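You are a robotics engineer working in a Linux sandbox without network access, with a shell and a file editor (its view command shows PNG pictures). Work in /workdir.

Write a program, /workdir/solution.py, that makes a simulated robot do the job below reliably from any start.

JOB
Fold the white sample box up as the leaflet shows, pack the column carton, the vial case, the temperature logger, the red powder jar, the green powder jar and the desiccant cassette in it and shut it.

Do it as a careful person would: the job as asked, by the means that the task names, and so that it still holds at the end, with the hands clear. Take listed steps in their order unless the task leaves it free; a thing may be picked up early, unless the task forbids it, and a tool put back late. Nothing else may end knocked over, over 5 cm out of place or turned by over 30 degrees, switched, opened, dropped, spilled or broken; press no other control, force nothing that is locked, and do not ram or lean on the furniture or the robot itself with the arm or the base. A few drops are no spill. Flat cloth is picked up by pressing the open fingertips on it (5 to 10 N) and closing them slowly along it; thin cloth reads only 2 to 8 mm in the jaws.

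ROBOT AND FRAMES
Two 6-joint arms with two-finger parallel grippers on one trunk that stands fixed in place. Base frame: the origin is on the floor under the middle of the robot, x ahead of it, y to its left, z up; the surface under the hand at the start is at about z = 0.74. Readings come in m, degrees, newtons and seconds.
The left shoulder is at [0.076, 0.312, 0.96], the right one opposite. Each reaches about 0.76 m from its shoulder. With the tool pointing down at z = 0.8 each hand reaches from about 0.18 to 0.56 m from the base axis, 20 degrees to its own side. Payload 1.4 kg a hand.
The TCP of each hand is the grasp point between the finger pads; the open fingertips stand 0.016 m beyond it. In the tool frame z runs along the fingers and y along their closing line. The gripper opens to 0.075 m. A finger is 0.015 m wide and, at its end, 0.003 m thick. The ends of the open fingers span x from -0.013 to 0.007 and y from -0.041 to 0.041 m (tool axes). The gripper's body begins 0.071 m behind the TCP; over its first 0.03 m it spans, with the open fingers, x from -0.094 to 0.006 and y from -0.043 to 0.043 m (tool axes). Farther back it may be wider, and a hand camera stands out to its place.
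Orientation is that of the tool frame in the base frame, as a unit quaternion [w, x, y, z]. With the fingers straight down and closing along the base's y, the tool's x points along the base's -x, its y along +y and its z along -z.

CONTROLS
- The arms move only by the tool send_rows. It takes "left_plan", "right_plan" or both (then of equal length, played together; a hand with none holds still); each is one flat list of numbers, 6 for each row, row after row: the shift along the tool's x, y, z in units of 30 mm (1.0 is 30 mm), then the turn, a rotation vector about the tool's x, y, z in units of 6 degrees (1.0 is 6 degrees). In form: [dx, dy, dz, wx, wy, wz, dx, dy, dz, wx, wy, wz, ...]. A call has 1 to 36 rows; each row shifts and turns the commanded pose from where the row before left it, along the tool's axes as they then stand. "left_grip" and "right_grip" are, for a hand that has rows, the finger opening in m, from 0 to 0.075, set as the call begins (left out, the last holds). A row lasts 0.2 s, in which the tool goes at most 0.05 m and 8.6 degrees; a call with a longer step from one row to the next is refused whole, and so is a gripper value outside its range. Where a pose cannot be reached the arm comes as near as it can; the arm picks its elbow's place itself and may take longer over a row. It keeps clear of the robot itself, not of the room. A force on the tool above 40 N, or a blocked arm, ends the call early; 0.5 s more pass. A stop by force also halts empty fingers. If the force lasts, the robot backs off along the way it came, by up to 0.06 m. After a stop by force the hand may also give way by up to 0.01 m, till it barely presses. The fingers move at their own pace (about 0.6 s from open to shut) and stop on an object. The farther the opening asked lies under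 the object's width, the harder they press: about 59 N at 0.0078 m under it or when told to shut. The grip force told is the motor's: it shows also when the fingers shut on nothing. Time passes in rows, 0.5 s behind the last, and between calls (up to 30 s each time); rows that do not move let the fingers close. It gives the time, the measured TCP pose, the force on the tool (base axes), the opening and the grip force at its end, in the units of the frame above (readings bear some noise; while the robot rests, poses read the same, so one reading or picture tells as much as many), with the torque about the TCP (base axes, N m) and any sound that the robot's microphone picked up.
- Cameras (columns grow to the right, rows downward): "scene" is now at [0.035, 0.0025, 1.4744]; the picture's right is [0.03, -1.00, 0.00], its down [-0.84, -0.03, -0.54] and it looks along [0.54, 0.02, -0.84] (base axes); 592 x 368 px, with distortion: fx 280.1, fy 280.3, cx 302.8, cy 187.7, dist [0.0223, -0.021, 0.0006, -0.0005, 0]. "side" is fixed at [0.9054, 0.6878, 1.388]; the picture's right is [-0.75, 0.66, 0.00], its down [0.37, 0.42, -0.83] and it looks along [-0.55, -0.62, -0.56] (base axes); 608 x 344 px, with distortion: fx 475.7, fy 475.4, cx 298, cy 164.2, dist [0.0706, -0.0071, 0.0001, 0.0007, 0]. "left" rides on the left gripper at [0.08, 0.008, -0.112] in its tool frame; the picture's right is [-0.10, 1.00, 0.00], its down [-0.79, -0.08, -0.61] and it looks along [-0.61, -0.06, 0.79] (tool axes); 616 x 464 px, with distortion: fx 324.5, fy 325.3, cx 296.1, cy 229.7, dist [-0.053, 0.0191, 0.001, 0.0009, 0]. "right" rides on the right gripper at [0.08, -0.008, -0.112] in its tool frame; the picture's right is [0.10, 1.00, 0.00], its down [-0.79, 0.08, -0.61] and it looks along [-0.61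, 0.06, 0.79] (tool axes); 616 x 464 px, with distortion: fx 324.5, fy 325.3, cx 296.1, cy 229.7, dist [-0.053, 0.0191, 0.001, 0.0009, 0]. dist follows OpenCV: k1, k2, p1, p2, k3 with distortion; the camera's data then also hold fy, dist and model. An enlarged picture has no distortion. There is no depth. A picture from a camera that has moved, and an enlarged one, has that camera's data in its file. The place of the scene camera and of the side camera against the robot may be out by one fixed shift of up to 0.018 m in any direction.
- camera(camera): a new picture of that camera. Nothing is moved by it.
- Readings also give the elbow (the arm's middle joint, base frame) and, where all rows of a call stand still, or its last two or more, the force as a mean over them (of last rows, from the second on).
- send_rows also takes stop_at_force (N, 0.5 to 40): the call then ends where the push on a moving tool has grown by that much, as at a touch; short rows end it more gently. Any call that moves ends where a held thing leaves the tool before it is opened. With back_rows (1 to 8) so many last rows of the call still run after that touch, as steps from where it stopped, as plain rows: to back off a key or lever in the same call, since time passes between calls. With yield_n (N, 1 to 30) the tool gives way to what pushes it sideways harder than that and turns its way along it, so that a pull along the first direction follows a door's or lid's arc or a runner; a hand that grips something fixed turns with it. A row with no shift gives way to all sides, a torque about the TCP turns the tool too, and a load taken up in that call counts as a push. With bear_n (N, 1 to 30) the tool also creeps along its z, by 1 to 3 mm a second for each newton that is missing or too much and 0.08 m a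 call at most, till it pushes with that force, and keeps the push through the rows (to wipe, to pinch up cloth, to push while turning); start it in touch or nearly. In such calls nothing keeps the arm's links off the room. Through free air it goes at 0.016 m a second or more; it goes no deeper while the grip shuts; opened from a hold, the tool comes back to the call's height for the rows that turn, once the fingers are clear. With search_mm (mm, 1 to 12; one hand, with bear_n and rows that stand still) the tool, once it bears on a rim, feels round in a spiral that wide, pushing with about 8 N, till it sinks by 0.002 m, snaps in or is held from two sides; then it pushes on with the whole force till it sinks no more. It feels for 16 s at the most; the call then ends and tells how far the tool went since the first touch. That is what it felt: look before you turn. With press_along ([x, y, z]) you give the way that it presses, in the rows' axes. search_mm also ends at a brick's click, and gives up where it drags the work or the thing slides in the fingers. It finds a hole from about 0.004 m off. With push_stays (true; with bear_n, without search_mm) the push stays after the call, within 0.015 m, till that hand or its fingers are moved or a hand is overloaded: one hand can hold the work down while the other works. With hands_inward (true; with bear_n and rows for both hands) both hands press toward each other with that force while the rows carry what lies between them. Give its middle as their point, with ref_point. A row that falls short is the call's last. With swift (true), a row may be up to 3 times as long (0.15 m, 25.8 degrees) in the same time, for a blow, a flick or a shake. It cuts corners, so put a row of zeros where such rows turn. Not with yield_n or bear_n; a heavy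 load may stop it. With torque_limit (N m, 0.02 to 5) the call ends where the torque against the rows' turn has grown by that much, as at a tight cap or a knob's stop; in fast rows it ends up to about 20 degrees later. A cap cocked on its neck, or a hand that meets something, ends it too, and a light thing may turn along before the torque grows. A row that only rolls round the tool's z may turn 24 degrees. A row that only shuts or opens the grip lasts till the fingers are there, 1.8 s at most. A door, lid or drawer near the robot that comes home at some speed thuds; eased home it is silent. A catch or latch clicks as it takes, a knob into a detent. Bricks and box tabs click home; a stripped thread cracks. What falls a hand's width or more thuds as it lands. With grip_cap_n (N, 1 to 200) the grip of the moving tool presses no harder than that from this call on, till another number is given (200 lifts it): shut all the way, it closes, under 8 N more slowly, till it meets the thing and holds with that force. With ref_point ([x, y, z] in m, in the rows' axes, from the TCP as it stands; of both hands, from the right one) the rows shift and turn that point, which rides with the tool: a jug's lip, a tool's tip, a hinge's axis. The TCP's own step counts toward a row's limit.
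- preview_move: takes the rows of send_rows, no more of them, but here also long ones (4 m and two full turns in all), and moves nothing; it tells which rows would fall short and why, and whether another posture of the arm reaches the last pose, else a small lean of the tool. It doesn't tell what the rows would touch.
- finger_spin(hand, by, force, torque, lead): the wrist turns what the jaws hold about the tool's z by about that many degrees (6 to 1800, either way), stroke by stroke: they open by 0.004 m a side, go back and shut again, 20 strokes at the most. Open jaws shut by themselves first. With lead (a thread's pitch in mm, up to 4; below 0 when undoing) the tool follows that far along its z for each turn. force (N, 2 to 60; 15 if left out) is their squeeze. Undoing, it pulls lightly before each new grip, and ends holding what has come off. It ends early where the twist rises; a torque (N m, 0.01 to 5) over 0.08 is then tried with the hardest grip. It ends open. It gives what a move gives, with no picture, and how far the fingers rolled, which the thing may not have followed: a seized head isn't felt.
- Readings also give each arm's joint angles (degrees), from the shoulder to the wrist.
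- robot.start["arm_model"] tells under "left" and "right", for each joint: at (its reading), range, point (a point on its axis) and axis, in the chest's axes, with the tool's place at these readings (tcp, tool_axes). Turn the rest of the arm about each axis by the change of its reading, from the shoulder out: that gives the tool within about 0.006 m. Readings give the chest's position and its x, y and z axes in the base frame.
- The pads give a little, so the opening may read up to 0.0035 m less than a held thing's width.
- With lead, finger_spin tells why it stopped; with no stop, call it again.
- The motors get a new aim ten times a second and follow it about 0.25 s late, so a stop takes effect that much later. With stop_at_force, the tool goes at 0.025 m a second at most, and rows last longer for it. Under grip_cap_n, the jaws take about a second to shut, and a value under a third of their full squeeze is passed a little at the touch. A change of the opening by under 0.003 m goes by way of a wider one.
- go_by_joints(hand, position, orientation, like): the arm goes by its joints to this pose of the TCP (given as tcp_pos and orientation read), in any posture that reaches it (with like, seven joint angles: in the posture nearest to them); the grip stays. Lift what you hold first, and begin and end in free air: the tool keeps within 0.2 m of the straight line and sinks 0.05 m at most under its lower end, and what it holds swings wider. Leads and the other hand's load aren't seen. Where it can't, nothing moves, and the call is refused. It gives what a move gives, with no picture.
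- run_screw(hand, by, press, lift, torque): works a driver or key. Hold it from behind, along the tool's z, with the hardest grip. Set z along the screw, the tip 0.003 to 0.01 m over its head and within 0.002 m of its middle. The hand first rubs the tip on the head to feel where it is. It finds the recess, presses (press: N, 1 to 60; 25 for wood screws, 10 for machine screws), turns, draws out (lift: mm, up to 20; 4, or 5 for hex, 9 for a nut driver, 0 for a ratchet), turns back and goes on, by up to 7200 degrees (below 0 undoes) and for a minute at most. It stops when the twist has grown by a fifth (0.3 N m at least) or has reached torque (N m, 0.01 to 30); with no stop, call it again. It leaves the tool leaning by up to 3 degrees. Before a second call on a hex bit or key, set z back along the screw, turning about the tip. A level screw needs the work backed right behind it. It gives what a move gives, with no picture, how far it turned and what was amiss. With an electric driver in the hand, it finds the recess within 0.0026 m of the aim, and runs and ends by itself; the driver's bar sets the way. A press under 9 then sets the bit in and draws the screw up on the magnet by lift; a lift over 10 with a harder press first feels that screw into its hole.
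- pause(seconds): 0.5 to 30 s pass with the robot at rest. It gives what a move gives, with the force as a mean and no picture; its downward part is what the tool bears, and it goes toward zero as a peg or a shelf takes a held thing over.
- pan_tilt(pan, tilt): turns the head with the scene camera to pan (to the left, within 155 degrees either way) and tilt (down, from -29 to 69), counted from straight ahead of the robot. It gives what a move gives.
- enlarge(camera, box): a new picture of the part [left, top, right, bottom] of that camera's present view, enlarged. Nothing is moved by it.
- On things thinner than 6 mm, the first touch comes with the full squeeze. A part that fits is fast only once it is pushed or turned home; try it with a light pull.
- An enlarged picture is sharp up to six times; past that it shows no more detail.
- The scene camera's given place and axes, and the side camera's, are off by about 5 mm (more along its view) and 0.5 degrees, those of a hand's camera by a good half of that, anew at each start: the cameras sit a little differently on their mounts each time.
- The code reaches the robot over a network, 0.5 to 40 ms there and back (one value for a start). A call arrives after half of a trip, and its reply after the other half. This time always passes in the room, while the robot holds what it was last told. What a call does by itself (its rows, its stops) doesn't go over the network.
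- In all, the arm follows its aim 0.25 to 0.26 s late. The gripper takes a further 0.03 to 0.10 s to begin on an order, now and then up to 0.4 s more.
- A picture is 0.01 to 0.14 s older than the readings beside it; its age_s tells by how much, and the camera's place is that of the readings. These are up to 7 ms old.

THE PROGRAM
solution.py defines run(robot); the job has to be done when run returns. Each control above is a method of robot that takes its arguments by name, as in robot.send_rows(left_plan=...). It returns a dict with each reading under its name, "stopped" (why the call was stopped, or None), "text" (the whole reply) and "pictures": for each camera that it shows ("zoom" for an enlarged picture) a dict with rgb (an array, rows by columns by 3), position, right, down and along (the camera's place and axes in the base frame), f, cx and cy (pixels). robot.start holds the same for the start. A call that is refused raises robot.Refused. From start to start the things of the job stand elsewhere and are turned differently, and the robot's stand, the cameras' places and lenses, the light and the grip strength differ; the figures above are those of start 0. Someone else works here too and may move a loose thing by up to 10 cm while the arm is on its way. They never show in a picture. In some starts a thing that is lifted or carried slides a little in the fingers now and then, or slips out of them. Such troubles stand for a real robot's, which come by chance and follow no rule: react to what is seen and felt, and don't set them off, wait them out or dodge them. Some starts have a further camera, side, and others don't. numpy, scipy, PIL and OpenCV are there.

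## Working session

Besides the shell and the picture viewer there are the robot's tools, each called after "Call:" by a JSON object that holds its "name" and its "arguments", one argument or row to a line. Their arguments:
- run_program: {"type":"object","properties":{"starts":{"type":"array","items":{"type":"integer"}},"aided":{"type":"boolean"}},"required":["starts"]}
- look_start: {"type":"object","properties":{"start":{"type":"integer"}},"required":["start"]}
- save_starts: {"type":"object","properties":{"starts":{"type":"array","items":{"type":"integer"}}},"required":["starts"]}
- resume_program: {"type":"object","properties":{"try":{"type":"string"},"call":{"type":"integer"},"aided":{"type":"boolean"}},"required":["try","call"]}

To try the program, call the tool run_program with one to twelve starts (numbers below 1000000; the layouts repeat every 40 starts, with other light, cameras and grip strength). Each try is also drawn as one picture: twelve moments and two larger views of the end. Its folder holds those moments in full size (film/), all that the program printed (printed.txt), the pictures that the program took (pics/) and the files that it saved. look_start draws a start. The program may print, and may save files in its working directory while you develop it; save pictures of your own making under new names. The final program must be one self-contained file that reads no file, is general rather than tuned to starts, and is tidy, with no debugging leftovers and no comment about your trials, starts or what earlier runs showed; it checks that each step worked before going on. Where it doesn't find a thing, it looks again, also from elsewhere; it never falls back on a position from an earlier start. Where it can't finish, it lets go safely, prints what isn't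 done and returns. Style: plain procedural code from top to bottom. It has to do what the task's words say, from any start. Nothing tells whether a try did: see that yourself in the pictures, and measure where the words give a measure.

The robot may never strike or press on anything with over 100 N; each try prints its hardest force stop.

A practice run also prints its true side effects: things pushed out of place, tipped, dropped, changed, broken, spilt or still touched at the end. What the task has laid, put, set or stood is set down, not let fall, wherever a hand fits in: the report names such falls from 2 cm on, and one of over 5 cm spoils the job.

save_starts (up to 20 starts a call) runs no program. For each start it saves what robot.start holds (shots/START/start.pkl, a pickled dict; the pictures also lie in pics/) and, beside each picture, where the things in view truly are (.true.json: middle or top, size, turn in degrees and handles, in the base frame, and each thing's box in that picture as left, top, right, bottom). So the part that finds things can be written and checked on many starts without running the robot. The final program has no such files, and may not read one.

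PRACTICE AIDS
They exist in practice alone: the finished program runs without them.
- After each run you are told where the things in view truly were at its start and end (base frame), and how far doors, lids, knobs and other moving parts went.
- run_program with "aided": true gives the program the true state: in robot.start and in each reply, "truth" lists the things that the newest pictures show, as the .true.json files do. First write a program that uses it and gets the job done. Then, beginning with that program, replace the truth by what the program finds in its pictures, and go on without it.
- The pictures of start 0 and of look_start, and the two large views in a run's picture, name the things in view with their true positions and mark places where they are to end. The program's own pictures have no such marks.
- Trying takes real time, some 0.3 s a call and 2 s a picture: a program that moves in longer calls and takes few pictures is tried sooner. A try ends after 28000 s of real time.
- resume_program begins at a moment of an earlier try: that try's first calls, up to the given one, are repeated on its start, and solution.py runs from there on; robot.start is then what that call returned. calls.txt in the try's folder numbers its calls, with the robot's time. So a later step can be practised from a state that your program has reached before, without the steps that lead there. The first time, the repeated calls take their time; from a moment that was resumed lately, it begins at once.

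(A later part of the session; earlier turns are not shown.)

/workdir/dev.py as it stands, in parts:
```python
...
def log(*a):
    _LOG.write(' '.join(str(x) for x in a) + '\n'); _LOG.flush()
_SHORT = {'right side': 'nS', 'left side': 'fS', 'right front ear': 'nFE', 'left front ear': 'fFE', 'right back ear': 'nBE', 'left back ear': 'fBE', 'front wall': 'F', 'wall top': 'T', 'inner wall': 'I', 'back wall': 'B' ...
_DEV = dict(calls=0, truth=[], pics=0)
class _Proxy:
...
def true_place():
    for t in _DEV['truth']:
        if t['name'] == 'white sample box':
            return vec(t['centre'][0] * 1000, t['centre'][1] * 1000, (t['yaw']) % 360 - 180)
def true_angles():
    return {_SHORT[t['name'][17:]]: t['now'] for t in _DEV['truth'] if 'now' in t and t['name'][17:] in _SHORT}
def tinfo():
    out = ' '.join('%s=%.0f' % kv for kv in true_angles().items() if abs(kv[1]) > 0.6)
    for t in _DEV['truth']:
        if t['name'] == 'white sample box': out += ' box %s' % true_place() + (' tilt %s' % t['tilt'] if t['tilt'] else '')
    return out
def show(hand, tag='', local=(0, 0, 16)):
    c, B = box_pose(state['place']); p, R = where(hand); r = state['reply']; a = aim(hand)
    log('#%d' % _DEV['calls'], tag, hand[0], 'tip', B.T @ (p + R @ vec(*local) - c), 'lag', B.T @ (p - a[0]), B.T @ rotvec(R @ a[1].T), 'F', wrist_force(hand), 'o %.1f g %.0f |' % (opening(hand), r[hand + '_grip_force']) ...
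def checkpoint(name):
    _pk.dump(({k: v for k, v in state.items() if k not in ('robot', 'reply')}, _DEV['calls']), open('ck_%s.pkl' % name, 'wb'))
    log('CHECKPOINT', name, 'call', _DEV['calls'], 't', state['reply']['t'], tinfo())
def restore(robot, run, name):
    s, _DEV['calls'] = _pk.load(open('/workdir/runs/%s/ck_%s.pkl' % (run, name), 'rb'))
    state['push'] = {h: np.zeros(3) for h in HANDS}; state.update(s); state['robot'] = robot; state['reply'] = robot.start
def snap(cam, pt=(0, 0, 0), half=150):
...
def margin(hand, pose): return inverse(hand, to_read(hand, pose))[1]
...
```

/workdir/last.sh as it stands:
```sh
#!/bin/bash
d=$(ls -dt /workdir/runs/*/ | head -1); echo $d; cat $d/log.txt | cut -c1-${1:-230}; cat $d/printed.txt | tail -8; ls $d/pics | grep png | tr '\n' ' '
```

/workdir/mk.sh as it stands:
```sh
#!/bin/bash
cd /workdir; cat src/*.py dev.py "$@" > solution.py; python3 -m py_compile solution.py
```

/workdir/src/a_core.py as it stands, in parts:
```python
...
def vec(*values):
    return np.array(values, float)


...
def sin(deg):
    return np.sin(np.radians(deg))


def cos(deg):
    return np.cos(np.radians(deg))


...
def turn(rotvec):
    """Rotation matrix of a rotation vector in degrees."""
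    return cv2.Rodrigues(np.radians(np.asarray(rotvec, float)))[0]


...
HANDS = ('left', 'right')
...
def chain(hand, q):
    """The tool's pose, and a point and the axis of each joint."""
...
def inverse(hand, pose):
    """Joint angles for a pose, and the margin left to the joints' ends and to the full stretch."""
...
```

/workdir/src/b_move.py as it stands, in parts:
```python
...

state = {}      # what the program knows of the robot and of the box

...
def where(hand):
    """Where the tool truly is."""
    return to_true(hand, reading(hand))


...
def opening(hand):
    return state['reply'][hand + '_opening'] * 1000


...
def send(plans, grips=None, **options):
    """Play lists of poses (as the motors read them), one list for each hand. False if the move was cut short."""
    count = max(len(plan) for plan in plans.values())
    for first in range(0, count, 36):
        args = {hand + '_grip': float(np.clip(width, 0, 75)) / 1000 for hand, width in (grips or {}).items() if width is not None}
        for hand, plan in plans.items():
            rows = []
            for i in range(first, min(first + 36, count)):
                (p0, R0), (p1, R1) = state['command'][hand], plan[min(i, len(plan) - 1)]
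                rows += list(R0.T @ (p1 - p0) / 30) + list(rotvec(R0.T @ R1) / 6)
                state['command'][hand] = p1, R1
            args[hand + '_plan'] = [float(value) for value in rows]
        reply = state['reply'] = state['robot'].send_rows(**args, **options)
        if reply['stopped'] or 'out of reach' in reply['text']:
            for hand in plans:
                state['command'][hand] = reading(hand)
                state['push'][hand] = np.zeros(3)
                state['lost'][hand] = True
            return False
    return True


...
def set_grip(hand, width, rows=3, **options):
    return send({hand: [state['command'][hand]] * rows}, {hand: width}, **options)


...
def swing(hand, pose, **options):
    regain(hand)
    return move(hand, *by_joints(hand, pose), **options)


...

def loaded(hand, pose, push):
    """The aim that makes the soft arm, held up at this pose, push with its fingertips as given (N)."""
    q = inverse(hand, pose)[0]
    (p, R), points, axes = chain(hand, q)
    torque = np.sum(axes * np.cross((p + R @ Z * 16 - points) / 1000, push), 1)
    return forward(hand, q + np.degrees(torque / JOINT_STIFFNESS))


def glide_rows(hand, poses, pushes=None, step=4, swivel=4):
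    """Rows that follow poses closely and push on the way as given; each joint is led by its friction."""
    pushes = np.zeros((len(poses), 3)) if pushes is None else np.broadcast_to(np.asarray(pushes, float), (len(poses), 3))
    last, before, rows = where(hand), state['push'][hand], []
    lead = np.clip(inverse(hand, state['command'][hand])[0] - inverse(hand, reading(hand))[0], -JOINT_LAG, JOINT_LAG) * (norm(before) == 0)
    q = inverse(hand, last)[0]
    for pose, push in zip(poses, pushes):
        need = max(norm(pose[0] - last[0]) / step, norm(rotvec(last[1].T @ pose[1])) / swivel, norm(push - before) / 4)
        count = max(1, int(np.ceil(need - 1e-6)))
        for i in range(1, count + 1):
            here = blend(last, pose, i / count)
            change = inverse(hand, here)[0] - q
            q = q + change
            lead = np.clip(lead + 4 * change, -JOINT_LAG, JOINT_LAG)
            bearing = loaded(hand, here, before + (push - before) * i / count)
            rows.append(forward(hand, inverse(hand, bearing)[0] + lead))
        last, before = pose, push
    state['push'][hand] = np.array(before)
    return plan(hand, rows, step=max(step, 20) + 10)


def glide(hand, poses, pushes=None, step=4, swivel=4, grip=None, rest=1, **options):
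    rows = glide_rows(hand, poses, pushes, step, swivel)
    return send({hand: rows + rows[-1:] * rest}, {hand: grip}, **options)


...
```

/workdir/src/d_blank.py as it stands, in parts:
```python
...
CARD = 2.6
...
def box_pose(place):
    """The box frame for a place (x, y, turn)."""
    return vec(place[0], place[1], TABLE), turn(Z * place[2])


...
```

```bash
cd /workdir; ./last.sh
```

```text
/workdir/runs/016_start17/
#73 down r tip [-162.4  -51.7    2.4] lag [0.9 2.1 1.7] [ 0.4 -0.5 -0. ] F [ 1.  -0.6 -3. ] o 75.0 g 0 | nS=17 box [ 435. -177.   -4.]
#74 in r tip [-145.6  -50.2    2.4] lag [-1.  -0.7 -0. ] [-0.1 -0.2 -0.1] F [ 0.2 -0.3 -1.3] o 75.0 g 0 | nS=17 box [ 435. -177.   -4.]
#75 arc 20 r tip [-146.4  -51.5   11.6] lag [-5.8 -1.6 -1.7] [-0.1  0.8 -0.1] F [ 0.5 -0.3  0.1] o 75.0 g 0 | nS=21 box [ 435. -177.   -4.]
#76 arc 30 r tip [-146.   -52.    17.1] lag [-8.5 -1.9 -2.6] [-0.4  1.4 -0.1] F [ 1.1 -0.5 -0.8] o 75.0 g 0 | nS=23 box [ 435. -177.   -4.]
#77 arc 40 r tip [-138.5  -50.3   23.3] lag [-5.6 -0.1 -1.4] [-0.2  0.7  0.2] F [ 0.9 -0.7 -1.8] o 75.0 g 0 | nS=18 box [ 435. -177.   -4.]
#78 arc 50 r tip [-128.1  -50.    28.2] lag [-0.6 -0.  -0. ] [-0.  -0.7 -0.1] F [-0.4 -0.4 -0.4] o 75.0 g 0 | nS=18 box [ 435. -177.   -4.]
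#79 arc 60 r tip [-122.5  -50.4   32.5] lag [-0.5 -0.3  0.8] [-0.  -0.7  0.1] F [-0.4 -0.3 -0.4] o 75.0 g 0 | nS=18 box [ 435. -177.   -4.]
#80 arc 70 r tip [-116.2  -49.6   35.7] lag [-0.3  0.3  1.9] [-0.1 -1.  -0.1] F [-0.2 -0.5 -1.8] o 75.0 g 0 | nS=18 box [ 435. -177.   -4.]
#81 arc 80 r tip [-111.1  -50.2   36. ] lag [-1.2 -0.1  0.8] [ 0.  -0.8  0.2] F [-0.5 -0.4 -0.1] o 75.0 g 0 | nS=18 box [ 435. -177.   -4.]
#82 arc 90 r tip [-104.7  -49.1   37.1] lag [-0.9  1.   1.8] [-0.  -0.8  0.2] F [-0.1 -0.7 -1.7] o 75.0 g 0 | nS=18 box [ 435. -177.   -4.]
#83 arc 100 r tip [-97.8 -49.2  35.9] lag [0.1 0.9 1.5] [-0.  -0.8  0.2] F [-0.2 -0.5 -1.3] o 75.0 g 0 | nS=18 box [ 435. -177.   -4.]
#84 arc 110 r tip [-92.  -49.9  33.9] lag [0.5 0.2 1.4] [-0.1 -0.7  0.2] F [-0.3 -0.2 -0.8] o 75.0 g 0 | nS=18 box [ 435. -177.   -4.]
#85 arc 120 r tip [-86.8 -49.9  31.5] lag [0.7 0.1 1.7] [-0.1 -0.7  0. ] F [-0.2 -0.2 -1.1] o 75.0 g 0 | nS=18 box [ 435. -177.   -4.]
#87 arc 100 r tip [-94.8 -51.6  34.8] lag [ 2.8 -1.3 -2.3] [-0.4 -0.2  0.3] F [-0.6  0.5  1.2] o 75.0 g 0 | nS=18 box [ 435. -177.   -4.]
#88 arc 90 r tip [-103.5  -52.5   35. ] lag [ 0.6 -2.2 -2.5] [-0.5  0.3  0.3] F [-0.3  0.7  1.4] o 75.0 g 0 | nS=18 box [ 435. -177.   -4.]
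#89 arc 80 r tip [-109.6  -51.4   35. ] lag [ 0.7 -1.  -1.5] [-0.6  0.3  0.3] F [-0.   0.3 -0.1] o 75.0 g 0 | nS=18 box [ 435. -177.   -4.]
#90 arc 70 r tip [-116.3  -51.1   33.3] lag [ 0.1 -0.7 -1.6] [-0.5  0.8  0.3] F [ 0.4  0.3 -0.4] o 75.0 g 0 | nS=18 box [ 435. -177.   -4.]
#91 arc 60 r tip [-122.5  -50.5   30.3] lag [-0.6 -0.4 -1.5] [-0.2  0.8  0.1] F [0.3 0.3 0.6] o 75.0 g 0 | nS=18 box [ 435. -177.   -4.]
#92 arc 50 r tip [-128.4  -51.1   25. ] lag [-1.6 -0.9 -2.7] [-0.2  0.6  0.3] F [-0.2  0.2  1.8] o 75.0 g 0 | nS=18 box [ 435. -177.   -4.]
#93 arc 40 r tip [-131.7  -50.6   19.6] lag [-0.8 -0.3 -3.4] [-0.3  0.7  0.3] F [-0.3  0.2  1.9] o 75.0 g 0 | nS=18 box [ 435. -177.   -4.]
#94 later r tip [-131.7  -50.6   19.6] lag [-0.8 -0.3 -3.4] [-0.3  0.7  0.3] F [-0.3  0.2  1.9] o 75.0 g 0 | nS=18 box [ 435. -177.   -4.]
CHECKPOINT d call 94 t 160.9 nS=18 box [ 435. -177.   -4.]
093_zoom.png 110_right.png 
```

```bash
cd /workdir
python3 - <<'E'
s=open('src/b_move.py').read()
s=s.replace('''def loaded(hand, pose, push):
    """The aim that makes the soft arm, held up at this pose, push with its fingertips as given (N)."""
    q = inverse(hand, pose)[0]
    (p, R), points, axes = chain(hand, q)
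    torque = np.sum(axes * np.cross((p + R @ Z * 16 - points) / 1000, push), 1)
''','''def wrench(R, push, point=TIP, torque=(0, 0, 0)):
    """A push (N) at a point of the tool, as a force and a torque (N m) about the TCP."""
    return np.concatenate([push, np.cross(R @ point / 1000, push) + torque])


def loaded(hand, pose, load):
    """The aim that makes the soft arm, held up at this pose, exert a wrench."""
    q = inverse(hand, pose)[0]
    (p, R), points, axes = chain(hand, q)
    torque = np.sum(axes * (np.cross((p - points) / 1000, load[:3]) + load[3:]), 1)
''')
s=s.replace('''    pushes = np.zeros((len(poses), 3)) if pushes is None else np.broadcast_to(np.asarray(pushes, float), (len(poses), 3))
''','''    pushes = np.atleast_2d(np.zeros(3) if pushes is None else np.asarray(pushes, float))
    pushes = [push if len(push) == 6 else wrench(pose[1], push) for pose, push in zip(poses, np.broadcast_to(pushes, (len(poses), pushes.shape[1])))]
''')
s=s.replace("state['push'][hand] = np.zeros(3)","state['push'][hand] = np.zeros(6)")
s=s.replace("state = {} ","TIP = vec(0, 0, 16)\nstate = {} ")
open('src/b_move.py','w').write(s)
s=open('dev.py').read()
s=s.replace("state['push'] = {h: np.zeros(3) for h in HANDS}; state.update(s);","state['push'] = {h: np.zeros(6) for h in HANDS}; state.update(s); state['push'] = {h: np.resize(np.append(v, np.zeros(3)), 6) for h, v in state['push'].items()};")
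s+='''def sync():
    state['place'] = true_place() + (0, 0.7, 0.3)
'''
open('dev.py','w').write(s)
E
cat > e10.py <<'E'
def bite(hand, name, hinge, out, L, side, roll_end, N=25, cap=17, first=False):
    sync(); th0 = true_angles()[name]
    c, B = box_pose(state['place']); h = c + B @ vec(*hinge); n = B @ vec(*out); a = np.cross(n, Z)
    R0 = np.array([np.cross(side * n, -Z), side * n, -Z]).T
    def pose(d, w, roll):
        R = turn(a * roll) @ R0
        return h - n * d + Z * CARD - R @ vec(0, -side * w / 2, 16), R
    def load(R, w, share, N): return wrench(R, -Z * N, vec(0, -side * (w / 2 + 1.5) * share, 16))
    reach = L * cos(th0) + 1.3 * sin(th0)
    d = min(69 - reach, 40); w = 75
    P = pose(d, w, -2)
    log('-- bite', name, th0, 'd %.0f' % d, 'margins', [round(margin(hand, pose(d, w, r))) for r in (-2, roll_end)])
    high = Z * (30 + L * sin(th0))
    if first: swing(hand, (P[0] + high + Z * 30, P[1]), grip=75)
    glide(hand, [(P[0] + high, P[1]), (P[0] + Z * 7, P[1])], step=15, swivel=7, grip=75)
    glide(hand, [P, P], [np.zeros(6), load(P[1], w, 0.7, N)]); show(hand, 'press', (0, -side * w / 2, 16))
    set_grip(hand, 0, rows=5, grip_cap_n=cap); w = opening(hand); show(hand, 'shut', (0, -side * w / 2, 16))
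    d = w - reach; s = L * sin(th0)
    def width(roll):
        ths = np.arange(th0, 150, 0.5); e = np.stack([d + L * cos(ths), L * sin(ths)], 1)
        up = e @ vec(-sin(roll + 2), cos(roll + 2)); k = np.argmax(up >= s) if up.max() >= s else len(ths) - 1
        return max(e[k] @ vec(cos(roll + 2), sin(roll + 2)), d * cos(roll) + 2)
    w_model = w
    for roll in np.linspace(-2, roll_end, 6)[1:]:
        w = opening(hand); nxt = width(roll); w2 = max(w + nxt - w_model, d * cos(roll) + 2); w_model = nxt
        P = pose(d, w2, roll)
        glide(hand, [P], load(P[1], w2, 1, N), swivel=3, rest=0); show(hand, 'roll %.0f w %.0f' % (roll, w2), (0, -side * opening(hand) / 2, 16))
    P = where(hand)
    glide(hand, [P], load(P[1], opening(hand), 1, 4), rest=0); show(hand, 'ease')
    w = opening(hand); w2 = min(75, w + 22)
    P2 = (P[0] + P[1] @ vec(0, side * (w2 - w) / 2, 0), P[1])
    glide(hand, [P2], grip=w2, step=5, grip_cap_n=200); show(hand, 'open')
    glide(hand, [(P2[0] - P2[1] @ Z * 15, P2[1]), (P2[0] - P2[1] @ Z * 55 + Z * 15, P2[1])], step=15, grip=75); show(hand, 'out')
def run(robot):
    robot = _Proxy(robot); restore(robot, '008_start17', 'cal')
    for k in range(4):
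        bite('right', 'nS', (-101.5, -20, 0), (-1, 0, 0), 48.5, 1, 32, first=k == 0)
        checkpoint('b%d' % k)
        if true_angles()['nS'] > 85: break
    snap('scene', (-100, -20, 20), 130)
E
./mk.sh e10.py
```

```text
(no output)
```

Call:
{"name": "resume_program", "arguments": {
  "try": "008_start17",
  "call": 34,
  "aided": true
}}

```text
start 17: the program crashed; ended at 66 s after 0 calls; force stops 0; side effects: none; picture: runs/017_start17/film.png
truly, at the start (base frame, m): white sample box middle [0.433, -0.177, 0.741], turned 175.0 degrees; column carton middle [0.537, 0.143, 0.754], turned -93.0 degrees; white sample box inside top [0.433, -0.178, 0.743], turned 175.0 degrees; vial case middle [0.471, 0.191, 0.754], turned -102.0 degrees; temperature logger middle [0.462, 0.098, 0.752], turned -16.0 degrees; red powder jar middle [0.4, 0.206, 0.754], turned -96.0 degrees; green powder jar middle [0.39, 0.107, 0.754], turned -96.0 degrees; desiccant cassette middle [0.338, 0.162, 0.753], turned -101.0 degrees; steel sample tray middle [0.437, 0.152, 0.746], turned -96.0 degrees; white sample box right front ear middle [0.317, -0.054, 0.741], turned to -0.0 degrees (shut 90.0, open 0.0); white sample box right side middle [0.307, -0.166, 0.741], turned to 0.0 degrees (shut 90.0, open 0.0); white sample box inner wall middle [0.446, -0.012, 0.741], turned to -0.0 degrees (shut 90.0, open 0.0); white sample box wall top middle [0.444, -0.039, 0.741], turned to -0.0 degrees (shut 90.0, open 0.0); white sample box front wall middle [0.442, -0.066, 0.741], turned to -0.0 degrees (shut 90.0, open 0.0); white sample box right back ear middle [0.299, -0.276, 0.741], turned to 0.0 degrees (shut 90.0, open 0.0); white sample box back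 wall middle [0.424, -0.287, 0.741], turned to -0.0 degrees (shut 90.0, open 0.0)
truly, at the end (base frame, m): white sample box middle [0.433, -0.177, 0.741], turned 175.0 degrees; column carton middle [0.537, 0.143, 0.754], turned -93.0 degrees; white sample box inside top [0.433, -0.178, 0.743], turned 175.0 degrees; vial case middle [0.471, 0.191, 0.754], turned -102.0 degrees; temperature logger middle [0.462, 0.098, 0.752], turned -16.0 degrees; red powder jar middle [0.4, 0.206, 0.754], turned -96.0 degrees; green powder jar middle [0.39, 0.107, 0.754], turned -96.0 degrees; desiccant cassette middle [0.338, 0.162, 0.753], turned -101.0 degrees; white sample box right lid wing middle [0.3, -0.386, 0.741], turned to 0.0 degrees (shut 90.0, open 0.0); white sample box lid flap middle [0.407, -0.493, 0.741], turned to 0.0 degrees (shut 90.0, open 0.0); white sample box right back ear middle [0.299, -0.276, 0.741], turned to 0.0 degrees (shut 90.0, open 0.0); white sample box lid middle [0.415, -0.392, 0.741], turned to 0.0 degrees (shut 90.0, open 0.0); folded teal scrub top middle [0.468, 0.636, 0.769], turned -89.0 degrees; folded teal scrub top middle [0.485, 0.641, 0.749], turned -91.0 degrees
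truly, parts that move: white sample box right front ear turns from 90 (shut) to 0 (open) degrees: -0 at the start, -0 to -0 on the way, -0 at the end; white sample box right side turns from 90 (shut) to 0 (open) degrees: 0 at the start, 0 to 0 on the way, 0 at the end; white sample box inner wall turns from 90 (shut) to 0 (open) degrees: -0 at the start, -0 to -0 on the way, -0 at the end; white sample box wall top turns from 90 (shut) to 0 (open) degrees: -0 at the start, -0 to -0 on the way, -0 at the end; white sample box front wall turns from 90 (shut) to 0 (open) degrees: -0 at the start, -0 to -0 on the way, -0 at the end; white sample box right back ear turns from 90 (shut) to 0 (open) degrees: 0 at the start, 0 to 0 on the way, 0 at the end; white sample box back wall turns from 90 (shut) to 0 (open) degrees: -0 at the start, -0 to -0 on the way, -0 at the end; white sample box right lid wing turns from 90 (shut) to 0 (open) degrees: 0 at the start, 0 to 0 on the way, 0 at the end
Traceback (most recent call last):
  File "solution.py", line 715, in run
    bite('right', 'nS', (-101.5, -20, 0), (-1, 0, 0), 48.5, 1, 32, first=k == 0)
    ~~~~^^^^^^^^^^^^^^^^^^^^^^^^^^^^^^^^^^^^^^^^^^^^^^^^^^^^^^^^^^^^^^^^^^^^^^^^
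  File "solution.py", line 680, in bite
    sync(); th0 = true_angles()[name]
                  ~~~~~~~~~~~~~^^^^^^
KeyError: 'nS'
```

```bash
cd /workdir; ./last.sh
```

```text
/workdir/runs/017_start17/
  File "solution.py", line 715, in run
    bite('right', 'nS', (-101.5, -20, 0), (-1, 0, 0), 48.5, 1, 32, first=k == 0)
    ~~~~^^^^^^^^^^^^^^^^^^^^^^^^^^^^^^^^^^^^^^^^^^^^^^^^^^^^^^^^^^^^^^^^^^^^^^^^
  File "solution.py", line 680, in bite
    sync(); th0 = true_angles()[name]
                  ~~~~~~~~~~~~~^^^^^^
KeyError: 'nS'ls: cannot access '/workdir/runs/017_start17//pics': No such file or directory
```

```bash
cd /workdir; python3 - <<'E'
s=open('dev.py').read()
s=s.replace('''def true_angles():
    return {_SHORT[t['name'][17:]]: t['now'] for t in _DEV['truth'] if 'now' in t and t['name'][17:] in _SHORT}
''','''def true_angles():
    known = state.setdefault('_angles', {k: 0.0 for k in _SHORT.values()})
    known.update({_SHORT[t['name'][17:]]: t['now'] for t in _DEV['truth'] if 'now' in t and t['name'][17:] in _SHORT})
    return known
''')
s=s.replace("out = ' '.join('%s=%.0f' % kv for kv in true_angles().items() if abs(kv[1]) > 0.6)","seen = [_SHORT.get(t['name'][17:]) for t in _DEV['truth']]\n    out = ' '.join(('%s=%.0f' if kv[0] in seen else '%s~%.0f') % kv for kv in true_angles().items() if abs(kv[1]) > 0.6)")
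open('dev.py','w').write(s)
E
./mk.sh e10.py
```

```text
(no output)
```

Call:
{"name": "resume_program", "arguments": {
  "try": "008_start17",
  "call": 34,
  "aided": true
}}

```text
start 17: the program ran to its end; ended at 170 s after 46 calls; force stops 1, the hardest at 40 N; side effects: none; picture: runs/018_start17/film.png
truly, at the start (base frame, m): white sample box middle [0.433, -0.177, 0.741], turned 175.0 degrees; column carton middle [0.537, 0.143, 0.754], turned -93.0 degrees; white sample box inside top [0.433, -0.178, 0.743], turned 175.0 degrees; vial case middle [0.471, 0.191, 0.754], turned -102.0 degrees; temperature logger middle [0.462, 0.098, 0.752], turned -16.0 degrees; red powder jar middle [0.4, 0.206, 0.754], turned -96.0 degrees; green powder jar middle [0.39, 0.107, 0.754], turned -96.0 degrees; desiccant cassette middle [0.338, 0.162, 0.753], turned -101.0 degrees; steel sample tray middle [0.437, 0.152, 0.746], turned -96.0 degrees; white sample box right front ear middle [0.317, -0.054, 0.741], turned to -0.0 degrees (shut 90.0, open 0.0); white sample box right side middle [0.307, -0.166, 0.741], turned to 0.0 degrees (shut 90.0, open 0.0); white sample box inner wall middle [0.446, -0.012, 0.741], turned to -0.0 degrees (shut 90.0, open 0.0); white sample box wall top middle [0.444, -0.039, 0.741], turned to -0.0 degrees (shut 90.0, open 0.0); white sample box front wall middle [0.442, -0.066, 0.741], turned to -0.0 degrees (shut 90.0, open 0.0); white sample box right back ear middle [0.299, -0.276, 0.741], turned to 0.0 degrees (shut 90.0, open 0.0); white sample box back wall middle [0.424, -0.287, 0.741], turned to -0.0 degrees (shut 90.0, open 0.0)
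truly, at the end (base frame, m): white sample box middle [0.442, -0.184, 0.741], turned 175.0 degrees; column carton middle [0.537, 0.143, 0.754], turned -93.0 degrees; white sample box inside top [0.442, -0.185, 0.743], turned 175.0 degrees; vial case middle [0.471, 0.191, 0.754], turned -102.0 degrees; temperature logger middle [0.462, 0.098, 0.752], turned -16.0 degrees; red powder jar middle [0.4, 0.206, 0.754], turned -96.0 degrees; green powder jar middle [0.39, 0.107, 0.754], turned -96.0 degrees; desiccant cassette middle [0.338, 0.162, 0.753], turned -101.0 degrees; white sample box right side middle [0.329, -0.174, 0.763], turned to 62.3 degrees (shut 90.0, open 0.0); white sample box right back ear middle [0.32, -0.284, 0.763], turned to 0.1 degrees (shut 90.0, open 0.0); white sample box right front ear middle [0.339, -0.062, 0.763], turned to -0.0 degrees (shut 90.0, open 0.0); white sample box back wall middle [0.432, -0.294, 0.742], turned to 0.0 degrees (shut 90.0, open 0.0); white sample box front wall middle [0.451, -0.073, 0.742], turned to 0.2 degrees (shut 90.0, open 0.0); white sample box wall top middle [0.454, -0.046, 0.742], turned to -0.1 degrees (shut 90.0, open 0.0); white sample box inner wall middle [0.456, -0.019, 0.742], turned to -0.0 degrees (shut 90.0, open 0.0); white sample box right lid wing middle [0.307, -0.392, 0.742], turned to 0.1 degrees (shut 90.0, open 0.0)
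truly, parts that move: white sample box right front ear turns from 90 (shut) to 0 (open) degrees: -0 at the start, -0 to -0 on the way, -0 at the end; white sample box right side turns from 90 (shut) to 0 (open) degrees: 0 at the start, 0 to 115.4 on the way, 62.3 at the end; white sample box inner wall turns from 90 (shut) to 0 (open) degrees: -0 at the start, -0 to -0 on the way, -0 at the end; white sample box wall top turns from 90 (shut) to 0 (open) degrees: -0 at the start, -0.1 to -0 on the way, -0.1 at the end; white sample box front wall turns from 90 (shut) to 0 (open) degrees: -0 at the start, -0 to 0.7 on the way, 0.2 at the end; white sample box right back ear turns from 90 (shut) to 0 (open) degrees: 0 at the start, 0 to 0.1 on the way, 0.1 at the end; white sample box back wall turns from 90 (shut) to 0 (open) degrees: -0 at the start, -0 to 0.2 on the way, 0 at the end; white sample box right lid wing turns from 90 (shut) to 0 (open) degrees: 0 at the start, 0 to 0.1 on the way, 0.1 at the end
```

```bash
cd /workdir; ./last.sh
```

```text
/workdir/runs/018_start17/
-- bite nS 0.0 d 20 margins [43, 25]
#37 press r tip [-87.  -21.7  -2. ] lag [40.7  8.9 28.5] [-0.9 -9.4  0.3] F [ -0.9   0.7 -30.1] o 74.8 g 0 |  box [ 433. -177.   -5.]
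#38 shut r tip [-87.1 -20.4  -1.5] lag [45.3 10.1 28.4] [ -0.9 -10.5   0.4] F [ -1.2   0.8 -30. ] o 65.0 g 15 |  box [ 432. -177.   -5.]
#39 roll 5 w 65 r tip [-85.4 -21.3  -0.9] lag [38.3  3.6 30.1] [-2.6 -9.3  0.2] F [ -2.7   0.8 -29.7] o 64.5 g 15 | nS=9 box [ 432. -177.   -5.]
#40 roll 12 w 64 r tip [-84.3 -21.4  -0.6] lag [23.  -2.8 34.5] [-3.4 -5.9 -0.2] F [ -2.8   1.  -26.7] o 63.8 g 13 | nS=18 box [ 432. -177.   -5.]
#41 roll 18 w 63 r tip [-85.6 -20.5  -0.1] lag [10.4 -7.3 39.9] [-4.3 -2.1 -0.3] F [ -2.7   1.3 -25.7] o 51.7 g 0 | nS=7 box [ 431. -176.   -5.]
#42 roll 25 w 51 r tip [-87.7 -19.    0. ] lag [ -0.3 -10.7  45.1] [-4.9  0.8 -0.5] F [ -2.1   1.5 -23.6] o 16.2 g 0 | nS=7 box [ 429. -175.   -4.]
#43 roll 32 w 16 r tip [-85.9 -20.3  -1.3] lag [-27.9 -16.1  62.2] [-6.3  8.1 -1.7] F [ -0.1   1.3 -24.4] o 0.0 g 17 | nS=7 box [ 427. -174.   -4.]
#44 ease r tip [-87.8 -20.9   3.6] lag [-7.4 -3.2 16.2] [-1.4  2.2 -0.5] F [-0.   0.1 -6.3] o 0.0 g 17 | nS=7 box [ 427. -174.   -4.]
#45 open r tip [-99.4 -20.3  11. ] lag [-2.8 -1.7  4.5] [-0.1  1.1 -0.3] F [-0.1  0.1 -2.2] o 21.9 g 0 | nS=7 box [ 427. -174.   -4.]
#46 out r tip [-67.2 -19.9  65.3] lag [-3.9  0.6 -5.7] [-0.3  1.2 -0.5] F [ 1.2 -0.1  2. ] o 74.7 g 0 | nS=7 box [ 435. -177.   -5.]
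CHECKPOINT b0 call 46 t 93.7 nS=7 box [ 435. -177.   -5.]
-- bite nS 7.1 d 21 margins [44, 25]
#48 press r tip [-87.2 -21.6  -3.6] lag [46.9 12.1 27.9] [  0.1 -10.7   0.2] F [ -1.8   0.8 -28. ] o 74.5 g 0 | nS=7 box [ 435. -177.   -5.]
#49 shut r tip [-90.4 -21.1  -2.8] lag [48.2 12.4 28.6] [  0.1 -11.    0.5] F [ -1.8   0.9 -28.6] o 65.8 g 14 | nS=7 box [ 432. -177.   -5.]
#50 roll 5 w 65 r tip [-86.5 -21.2  -1. ] lag [36.7  3.4 30.9] [-2.1 -8.9  0.5] F [ -2.7   1.  -28.4] o 65.1 g 15 | nS=17 box [ 432. -177.   -5.]
#51 roll 12 w 64 r tip [-85.  -21.2  -0.6] lag [22.2 -2.5 35.5] [-3.3 -5.1  0.1] F [ -2.7   1.1 -27.5] o 64.0 g 16 | nS=27 box [ 432. -177.   -5.]
#52 roll 18 w 63 r tip [-92.4 -21.3  -0. ] lag [ 2.3 -8.  41.8] [-4.1 -0.2 -0.7] F [ -2.1   1.1 -25.3] o 54.8 g 8 | nS=35 box [ 432. -177.   -5.]
#53 roll 25 w 53 r tip [-101.6  -22.3    0.2] lag [-23.3 -13.5  51.7] [-5.4  6.9 -1.7] F [ -0.8   0.9 -24.6] o 44.2 g 15 | nS=40 box [ 433. -177.   -5.]
#54 roll 32 w 43 r tip [-100.4  -22.9   -0.5] lag [-42.9 -17.6  65.7] [-6.9 11.5 -2.3] F [  0.9   0.8 -22.9] o 44.2 g 16 | nS=47 box [ 433. -177.   -5.]
#55 ease r tip [-121.7  -22.9   20.9] lag [-8.7 -2.8 19.9] [-1.6  3.  -0.6] F [-0.6 -0.2 -7.7] o 37.0 g 12 | nS=50 box [ 433. -177.   -5.]
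#56 open r tip [-128.5  -22.2   23.3] lag [-0.3 -0.5  2.4] [ 0.   1.2 -0.3] F [-1.  -0.1 -3.3] o 58.8 g 0 | nS=22 box [ 431. -177.   -4.]
#57 out r tip [-95.1 -23.   75.8] lag [-3.7 -0.3 -6.8] [ 0.1  0.8 -0.1] F [1.7 0.2 3.6] o 74.8 g 0 | nS=22 box [ 432. -178.   -4.]
CHECKPOINT b1 call 57 t 118.7 nS=22 box [ 432. -178.   -4.]
-- bite nS 22.5 d 24 margins [43, 24]
#59 press r tip [-83.5 -21.2  -2.7] lag [48.7 11.6 28.6] [ -0.1 -10.8   0.2] F [ -1.6   1.  -28.7] o 74.7 g 0 | nS=22 box [ 432. -178.   -4.]
#60 shut r tip [-85.4 -21.4  -2.5] lag [51.4 11.5 28.6] [ -0.3 -11.2   0.2] F [ -1.8   1.3 -28.5] o 65.5 g 15 | nS=22 box [ 430. -178.   -4.]
#61 roll 5 w 64 r tip [-82.7 -21.   -1.2] lag [38.2  2.8 30.7] [-2.5 -8.5  0.7] F [ -2.5   1.1 -29.4] o 63.8 g 15 | nS=34 box [ 430. -178.   -4.]
#62 roll 12 w 62 r tip [-83.8 -21.8  -1. ] lag [21.4 -3.9 34.9] [-3.4 -4.8  0.1] F [ -2.6   1.2 -26.8] o 60.1 g 9 | nS=44 box [ 430. -178.   -4.]
#63 roll 18 w 58 r tip [-87.  -21.5   0. ] lag [ 2.5 -8.8 42.6] [-4.5  0.1 -0.6] F [ -2.1   1.1 -26.5] o 52.6 g 8 | nS=54 box [ 430. -178.   -4.]
#64 roll 25 w 50 r tip [-98.7 -21.7   0.3] lag [-24.1 -13.4  51.8] [-5.3  6.7 -1.7] F [ -0.6   0.8 -24.1] o 40.6 g 14 | nS=57 box [ 432. -178.   -5.]
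#65 roll 32 w 38 r tip [-97.3 -22.3  -0.5] lag [-43.8 -17.4  66.2] [-6.6 12.2 -2.2] F [  0.6   0.7 -23.9] o 40.4 g 15 | nS=65 box [ 432. -178.   -5.]
#66 ease r tip [-115.4  -22.4   18.2] lag [-7.5 -2.9 18.5] [-1.4  2.7 -0.5] F [-0.8 -0.1 -7.4] o 37.2 g 14 | nS=67 box [ 432. -178.   -5.]
#67 open r tip [-124.6  -21.5   23.7] lag [-1.  -0.9  3.7] [-0.3  1.1 -0.5] F [-0.8 -0.  -3.1] o 59.5 g 0 | nS=34 box [ 432. -179.   -4.]
#68 out r tip [-90.6 -21.6  77.1] lag [-4.2  1.  -4. ] [-0.2  0.7 -0.4] F [ 1.6 -0.1  2.7] o 74.5 g 0 | nS=34 box [ 433. -179.   -4.]
CHECKPOINT b2 call 68 t 142.7 nS=34 box [ 433. -179.   -4.]
-- bite nS 34.1 d 28 margins [44, 24]
#70 press r tip [-79.2 -21.4  -2. ] lag [44.1  9.1 29.5] [-0.7 -9.9  0.1] F [ -1.    0.9 -29.1] o 74.4 g 0 | nS=34 box [ 433. -179.   -4.]
#71 shut r tip [-87.9 -20.2  -1.9] lag [59.3 10.1 29.1] [ -0.8 -13.2   0.6] F [ -2.5   1.8 -26.6] o 25.3 g 13 | nS=82 F=1 box [ 429. -178.   -4.]
#72 roll 5 w 26 r tip [-85.6 -18.1  -0.2] lag [52.5 -1.5 23.1] [ -2.9 -12.4   0.4] F [ -4.5   3.5 -19.7] o 24.8 g 14 | nS=87 F=1 box [ 429. -178.   -4.]
#73 roll 12 w 26 r tip [-83.2 -18.9  -0.6] lag [41.3 -4.5 31. ] [-3.8 -9.8 -0.3] F [ -3.1   2.8 -25.3] o 24.4 g 15 | nS=94 F=1 box [ 429. -178.   -4.]
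#74 roll 18 w 26 r tip [-82.6 -17.9  -1. ] lag [26.2 -8.5 37.3] [-4.8 -6.1 -0.7] F [ -2.7   2.4 -26.7] o 23.4 g 14 | nS=102 F=1 box [ 429. -178.   -4.]
#75 roll 25 w 25 r tip [-81.6 -18.4  -0.7] lag [ 12.3 -13.2  46.6] [-5.4 -2.3 -1.3] F [ -2.6   2.6 -27.3] o 21.1 g 12 | nS=115 F=1 box [ 429. -178.   -4.]
  #76 STOP stopped in row 8 (right hand): the force on the tool passed its limit at 40 N (the readings are from after the stop); the commanded pose is now the measured one
#76 roll 32 w 23 r tip [-98.3 -22.2   6.7] lag [0. 0. 0.] [0. 0. 0.] F [0. 0. 0.] o 6.3 g 2 | nS=108 box [ 433. -180.   -4.]
#77 ease r tip [-98.2 -21.    5.1] lag [-1.3 -1.5  6.4] [-0.5  0.5 -0.2] F [-0.2  0.1 -3.3] o 6.1 g 1 | nS=108 box [ 435. -180.   -5.]
#78 open r tip [-109.6  -20.3   11.3] lag [ 3.1  0.5 -3.4] [0.5 0.1 0.2] F [-0.3  0.2  0.2] o 28.2 g 0 | nS=80 box [ 435. -180.   -5.]
#79 out r tip [-86.6 -19.7  69.3] lag [ -2.7   1.  -12.5] [0.9 0.2 0. ] F [1.2 0.1 7.9] o 74.7 g 0 | nS=62 box [ 442. -184.   -5.]
CHECKPOINT b3 call 79 t 170.1 nS=62 box [ 442. -184.   -5.]
102_zoom.png 
```

```bash
cd /workdir
cat > e11.py <<'E'
class Cr:
    def __init__(s, hand, name, hinge, out, L, side):
        sync(); s.hand, s.name, s.L, s.side = hand, name, L, side
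        c, B = box_pose(state['place']); s.h = c + B @ vec(*hinge); s.n = B @ vec(*out); s.a = np.cross(s.n, Z)
        s.R0 = np.array([np.cross(side * s.n, -Z), side * s.n, -Z]).T
    def pose(s, d, w, roll, z=0):
        R = turn(s.a * roll) @ s.R0
        return s.h - s.n * d + Z * (CARD + z) - R @ vec(0, -s.side * w / 2, 16), R
    def load(s, P, w, N, share=1): return wrench(P[1], -Z * N, vec(0, -s.side * (w / 2 + 1.5) * share, 16))
    def show(s, tag): show(s.hand, tag, (0, -s.side * opening(s.hand) / 2, 16))
    def go(s, d, w, roll, N, share=1, **kw):
        P = s.pose(d, w, roll); glide(s.hand, [P], s.load(P, w, N, share), **kw)
    def down(s, d, w, N, high, roll=-2, share=0.7):
        glide(s.hand, [s.pose(d, w, roll, high), s.pose(d, w, roll, 7)], step=15, swivel=7, grip=w, grip_cap_n=200)
        P = s.pose(d, w, roll)
        glide(s.hand, [P, P], [np.zeros(6), s.load(P, w, N, share)]); s.show('press')
    def d_now(s):
        p, R = where(s.hand); return -(p + R @ vec(0, -s.side * opening(s.hand) / 2, 16) - s.h) @ s.n
    def release(s, roll):
        d = s.d_now(); w = opening(s.hand)
        s.go(d, w, roll, 8, rest=0); s.show('ease')
        s.go(d, 75, roll, 6, grip=75, step=(75 - w) / 6 + 1, grip_cap_n=200); s.show('open')
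        glide(s.hand, [s.pose(d, 75, roll, 4), s.pose(d, 75, roll * 0.7, 30), s.pose(d, 75, 0, 75)], step=12, swivel=7); s.show('out')
def run(robot):
    robot = _Proxy(robot); restore(robot, '018_start17', 'b2')
    k = Cr('right', 'nS', (-101.5, -20, 0), (-1, 0, 0), 48.5, 1)
    k.down(28, 75, 20, 50)
    k.go(28, 32, -2, 20, grip=0, grip_cap_n=12, step=4, rest=3); k.show('shut')
    robot.pause(seconds=30); k.show('dwell')
    k.release(-2)
    k = Cr('right', 'nS', (-101.5, -20, 0), (-1, 0, 0), 48.5, 1)
    k.down(36, 75, 20, 60)
    k.go(36, 40, -2, 20, grip=0, grip_cap_n=10, step=4, rest=3); k.show('shut')
    for roll in (10, 20, 30):
        k.go(36, 36 * cos(roll) + 2, roll, 18); k.show('roll')
    k.release(30)
    checkpoint('c')
    k = Cr('right', 'nS', (-101.5, -20, 0), (-1, 0, 0), 48.5, 1)
    k.down(50, 75, 18, 60)
    k.go(50, 54, -2, 18, grip=0, grip_cap_n=10, step=4, rest=3); k.show('shut')
    for roll in (10, 20, 30, 35, 35, 35, 35):
        k.go(50, max(opening('right') - 5, 8), roll, 18); k.show('roll')
    snap('right')
    k.release(30)
    checkpoint('d')
E
./mk.sh e11.py
```

```text
(no output)
```

Call:
{"name": "resume_program", "arguments": {
  "try": "018_start17",
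  "call": 68,
  "aided": true
}}

```text
start 17: the program ran to its end; ended at 230 s after 30 calls; force stops 0; side effects: none; picture: runs/019_start17/film.png
truly, at the start (base frame, m): white sample box middle [0.433, -0.177, 0.741], turned 175.0 degrees; column carton middle [0.537, 0.143, 0.754], turned -93.0 degrees; white sample box inside top [0.433, -0.178, 0.743], turned 175.0 degrees; vial case middle [0.471, 0.191, 0.754], turned -102.0 degrees; temperature logger middle [0.462, 0.098, 0.752], turned -16.0 degrees; red powder jar middle [0.4, 0.206, 0.754], turned -96.0 degrees; green powder jar middle [0.39, 0.107, 0.754], turned -96.0 degrees; desiccant cassette middle [0.338, 0.162, 0.753], turned -101.0 degrees; steel sample tray middle [0.437, 0.152, 0.746], turned -96.0 degrees; white sample box right front ear middle [0.317, -0.054, 0.741], turned to -0.0 degrees (shut 90.0, open 0.0); white sample box right side middle [0.307, -0.166, 0.741], turned to 0.0 degrees (shut 90.0, open 0.0); white sample box inner wall middle [0.446, -0.012, 0.741], turned to -0.0 degrees (shut 90.0, open 0.0); white sample box wall top middle [0.444, -0.039, 0.741], turned to -0.0 degrees (shut 90.0, open 0.0); white sample box front wall middle [0.442, -0.066, 0.741], turned to -0.0 degrees (shut 90.0, open 0.0); white sample box right back ear middle [0.299, -0.276, 0.741], turned to 0.0 degrees (shut 90.0, open 0.0); white sample box back wall middle [0.424, -0.287, 0.741], turned to -0.0 degrees (shut 90.0, open 0.0)
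truly, at the end (base frame, m): white sample box middle [0.455, -0.181, 0.741], turned 175.0 degrees; column carton middle [0.537, 0.143, 0.754], turned -93.0 degrees; white sample box inside top [0.455, -0.183, 0.743], turned 175.0 degrees; vial case middle [0.471, 0.191, 0.754], turned -102.0 degrees; temperature logger middle [0.462, 0.098, 0.752], turned -16.0 degrees; red powder jar middle [0.4, 0.206, 0.754], turned -96.0 degrees; green powder jar middle [0.39, 0.107, 0.754], turned -96.0 degrees; desiccant cassette middle [0.338, 0.162, 0.753], turned -101.0 degrees; white sample box right side middle [0.349, -0.171, 0.765], turned to 78.2 degrees (shut 90.0, open 0.0); white sample box right back ear middle [0.338, -0.28, 0.765], turned to -1.0 degrees (shut 90.0, open 0.0); white sample box right front ear middle [0.359, -0.059, 0.765], turned to -1.0 degrees (shut 90.0, open 0.0); white sample box back wall middle [0.445, -0.291, 0.742], turned to 0.0 degrees (shut 90.0, open 0.0); white sample box front wall middle [0.465, -0.071, 0.742], turned to 0.2 degrees (shut 90.0, open 0.0); white sample box right lid wing middle [0.319, -0.388, 0.742], turned to 0.0 degrees (shut 90.0, open 0.0); white sample box wall top middle [0.468, -0.043, 0.742], turned to -0.1 degrees (shut 90.0, open 0.0); white sample box inner wall middle [0.471, -0.017, 0.742], turned to -0.0 degrees (shut 90.0, open 0.0)
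truly, parts that move: white sample box right front ear turns from 90 (shut) to 0 (open) degrees: -0 at the start, -1 to -0 on the way, -1 at the end; white sample box right side turns from 90 (shut) to 0 (open) degrees: 0 at the start, 0 to 134 on the way, 78.2 at the end; white sample box inner wall turns from 90 (shut) to 0 (open) degrees: -0 at the start, -0 to -0 on the way, -0 at the end; white sample box wall top turns from 90 (shut) to 0 (open) degrees: -0 at the start, -0.1 to -0 on the way, -0.1 at the end; white sample box front wall turns from 90 (shut) to 0 (open) degrees: -0 at the start, -0 to 0.4 on the way, 0.2 at the end; white sample box right back ear turns from 90 (shut) to 0 (open) degrees: 0 at the start, -1 to 0.1 on the way, -1 at the end; white sample box back wall turns from 90 (shut) to 0 (open) degrees: -0 at the start, -0 to 0.2 on the way, 0 at the end; white sample box right lid wing turns from 90 (shut) to 0 (open) degrees: 0 at the start, 0 to 0 on the way, 0 at the end
```

```bash
cd /workdir; ./last.sh
```

```text
/workdir/runs/019_start17/
#70 press r tip [-78.  -20.2  -0.6] lag [40.4 10.8 26.4] [-0.  -9.1  0.1] F [ -0.6   0.3 -26.1] o 74.5 g 0 | nS=34 box [ 433. -179.   -4.]
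#71 shut r tip [-77.2 -20.4   0. ] lag [29.7  7.3 28.3] [-0.8 -6.9  0.3] F [  0.8  -0.2 -25.7] o 40.5 g 4 | nS=71 box [ 432. -179.   -4.]
#72 dwell r tip [-77.2 -20.4   0. ] lag [29.7  7.3 28.3] [-0.8 -6.9  0.3] F [  0.8  -0.2 -25.7] o 40.5 g 4 | nS=85 box [ 432. -179.   -4.]
#73 ease r tip [-85.1 -19.8   2.4] lag [18.   3.1 10.2] [-0.1 -3.9  0.1] F [-0.9  0.6 -7.3] o 19.9 g 7 | nS=86 box [ 432. -179.   -4.]
#74 open r tip [-80.2 -19.9   2.8] lag [12.3  1.3  7.9] [-0.2 -2.4  0.2] F [-0.5  0.8 -6. ] o 75.0 g 0 | nS=49 box [ 439. -181.   -5.]
#75 out r tip [-76.1 -20.3  76.7] lag [-1.8 -2.4 -5. ] [-0.5  0.4 -0.3] F [-0.7  0.4  3.8] o 75.0 g 0 | nS=49 box [ 439. -181.   -5.]
#77 press r tip [-69.8 -21.1  -0.7] lag [42.9  9.3 28.5] [-0.1 -9.2  0.4] F [ -1.    1.1 -24.3] o 74.8 g 0 | nS=49 box [ 439. -181.   -5.]
#78 shut r tip [-69.7 -21.6  -0.5] lag [37.3  7.2 29.4] [-1.2 -8.4  0.5] F [  0.    0.2 -25.3] o 37.6 g 2 | nS=82 box [ 439. -181.   -5.]
#79 roll r tip [-74.8 -21.7   1.2] lag [12.8 -3.1 30.9] [-2.3 -2.3 -0.1] F [ -0.6   0.9 -20.7] o 25.6 g 6 | nS=102 box [ 439. -181.   -5.]
#80 roll r tip [-81.8 -21.4   1.4] lag [-8.  -7.8 35.9] [-3.1  2.3 -0.6] F [ -0.2   0.7 -17.7] o 15.9 g 4 | nS=112 box [ 440. -181.   -5.]
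#81 roll r tip [-89.1 -21.3   1.4] lag [-26.8 -11.1  42.6] [-4.2  7.4 -1.6] F [  1.    0.7 -15.3] o 2.5 g 18 | nS=123 box [ 444. -181.   -5.]
#82 ease r tip [-90.3 -19.7   3.7] lag [-11.9  -4.7  20.9] [-1.6  4.  -0.7] F [ 0.2  0.2 -9.4] o 2.5 g 18 | nS=121 box [ 444. -181.   -5.]
#83 open r tip [-91.9 -19.8   4.2] lag [-5.1 -4.4 14. ] [-1.2  2.4 -1.2] F [-1.1  0.4 -8.1] o 74.2 g 0 | nS=66 box [ 445. -181.   -5.]
#84 out r tip [-89.5 -20.9  77.7] lag [ 0.5 -0.1 -1.2] [ 0.1  0.4 -0.2] F [-0.1  0.3  1.4] o 74.5 g 0 | nS=66 box [ 445. -181.   -5.]
CHECKPOINT c call 84 t 203.2 nS=66 box [ 445. -181.   -5.]
#86 press r tip [-55.  -18.7  -0.6] lag [40.3 12.6 29. ] [ 0.5 -9.   0.3] F [ -0.3  -0.2 -23.4] o 74.5 g 0 | nS=66 box [ 445. -181.   -5.]
#87 shut r tip [-55.5 -18.7  -0.2] lag [39.3 10.1 29.2] [-0.2 -9.1  0.4] F [ -0.5  -0.2 -22.6] o 48.8 g 13 | nS=89 box [ 444. -181.   -5.]
#88 roll r tip [-54.3 -18.8   0.3] lag [15.8  0.4 33.8] [-2.1 -3.8 -0.1] F [ -0.8   0.1 -21. ] o 45.0 g 9 | nS=113 box [ 444. -181.   -5.]
#89 roll r tip [-67.8 -19.    1.3] lag [-7.5 -4.9 39.7] [-2.3  2.3 -0.8] F [ -0.1   0.3 -18.2] o 24.4 g 3 | nS=134 nFE=-1 nBE=-1 box [ 444. -181.   -5.]
#90 roll r tip [-91.3 -20.6   3.7] lag [-48.4 -10.   52.5] [-4.6 12.3 -2.1] F [  4.2  -0.2 -14.4] o 2.5 g 26 | nS=129 nFE=-1 nBE=-1 box [ 444. -181.   -5.]
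#91 roll r tip [-79.2 -18.1   2.6] lag [-49.9  -6.7  62.2] [-4.8 13.8 -2.7] F [  3.9  -0.8 -16.5] o 2.5 g 26 | nS=134 nFE=-1 nBE=-1 box [ 455. -180.   -5.]
#92 roll r tip [-79.  -18.    3.2] lag [-55.8  -9.2  55.7] [-5.  15.2 -2.4] F [  5.3  -0.3 -15. ] o 2.5 g 26 | nS=133 nFE=-1 nBE=-1 box [ 455. -180.   -5.]
#93 roll r tip [-78.7 -17.9   3.2] lag [-55.7  -9.2  55.8] [-5.1 15.2 -2.5] F [  5.2  -0.3 -15.2] o 2.4 g 26 | nS=133 nFE=-1 nBE=-1 box [ 455. -180.   -5.]
#94 roll r tip [-78.6 -18.    3.1] lag [-55.4  -9.3  55.7] [-5.  15.1 -2.3] F [  5.2  -0.3 -15.1] o 2.5 g 26 | nS=133 nFE=-1 nBE=-1 box [ 455. -180.   -5.]
#96 ease r tip [-83.1 -16.3   6.6] lag [-14.6  -1.3  24.8] [-1.1  4.2 -1.3] F [ 0.7 -0.6 -9.7] o 2.4 g 26 | nS=122 nFE=-1 nBE=-1 box [ 455. -180.   -5.]
#97 open r tip [-80.5 -15.8   4.2] lag [-5.3  1.1 14.6] [-0.2  2.  -1.1] F [-0.4 -0.7 -7.5] o 74.5 g 0 | nS=78 nFE=-1 nBE=-1 box [ 455. -181.   -5.]
#98 out r tip [-78.6 -21.1  77.5] lag [ 0.7 -0.5 -1.6] [0.2 0.4 0.1] F [-0.3  0.4  2.1] o 75.0 g 0 | nS=78 nFE=-1 nBE=-1 box [ 455. -181.   -5.]
CHECKPOINT d call 98 t 229.7 nS=78 nFE=-1 nBE=-1 box [ 455. -181.   -5.]
121_right.png 
```

```bash
cd /workdir; python3 - <<'E'
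s=open('e11.py').read()
i=s.index('def run')
open('cr.py','w').write(s[:i])
open('e11.py','w').write('''def run(robot):
    robot = _Proxy(robot); restore(robot, '018_start17', 'b2')
    for dwell in (0, 4, 12):
        k = Cr('right', 'nS', (-101.5, -20, 0), (-1, 0, 0), 48.5, 1)
        k.down(24, 75, 20, 55)
        k.go(24, 32, -2, 20, grip=0, grip_cap_n=12, step=4, rest=3); k.show('shut')
        k.go(2, 3, 0, 6, grip=0, grip_cap_n=30, step=4, rest=3); k.show('clamp')
        t = _tm.time()
        for i in range(dwell): state['reply'] = robot.pause(seconds=30)
        k.show('dwell %d real %.0f' % (dwell, _tm.time() - t))
        k.release(0)
        for i in range(2): state['reply'] = robot.pause(seconds=30); k.show('after')
''')
E
./mk.sh cr.py e11.py
```

```text
(no output)
```

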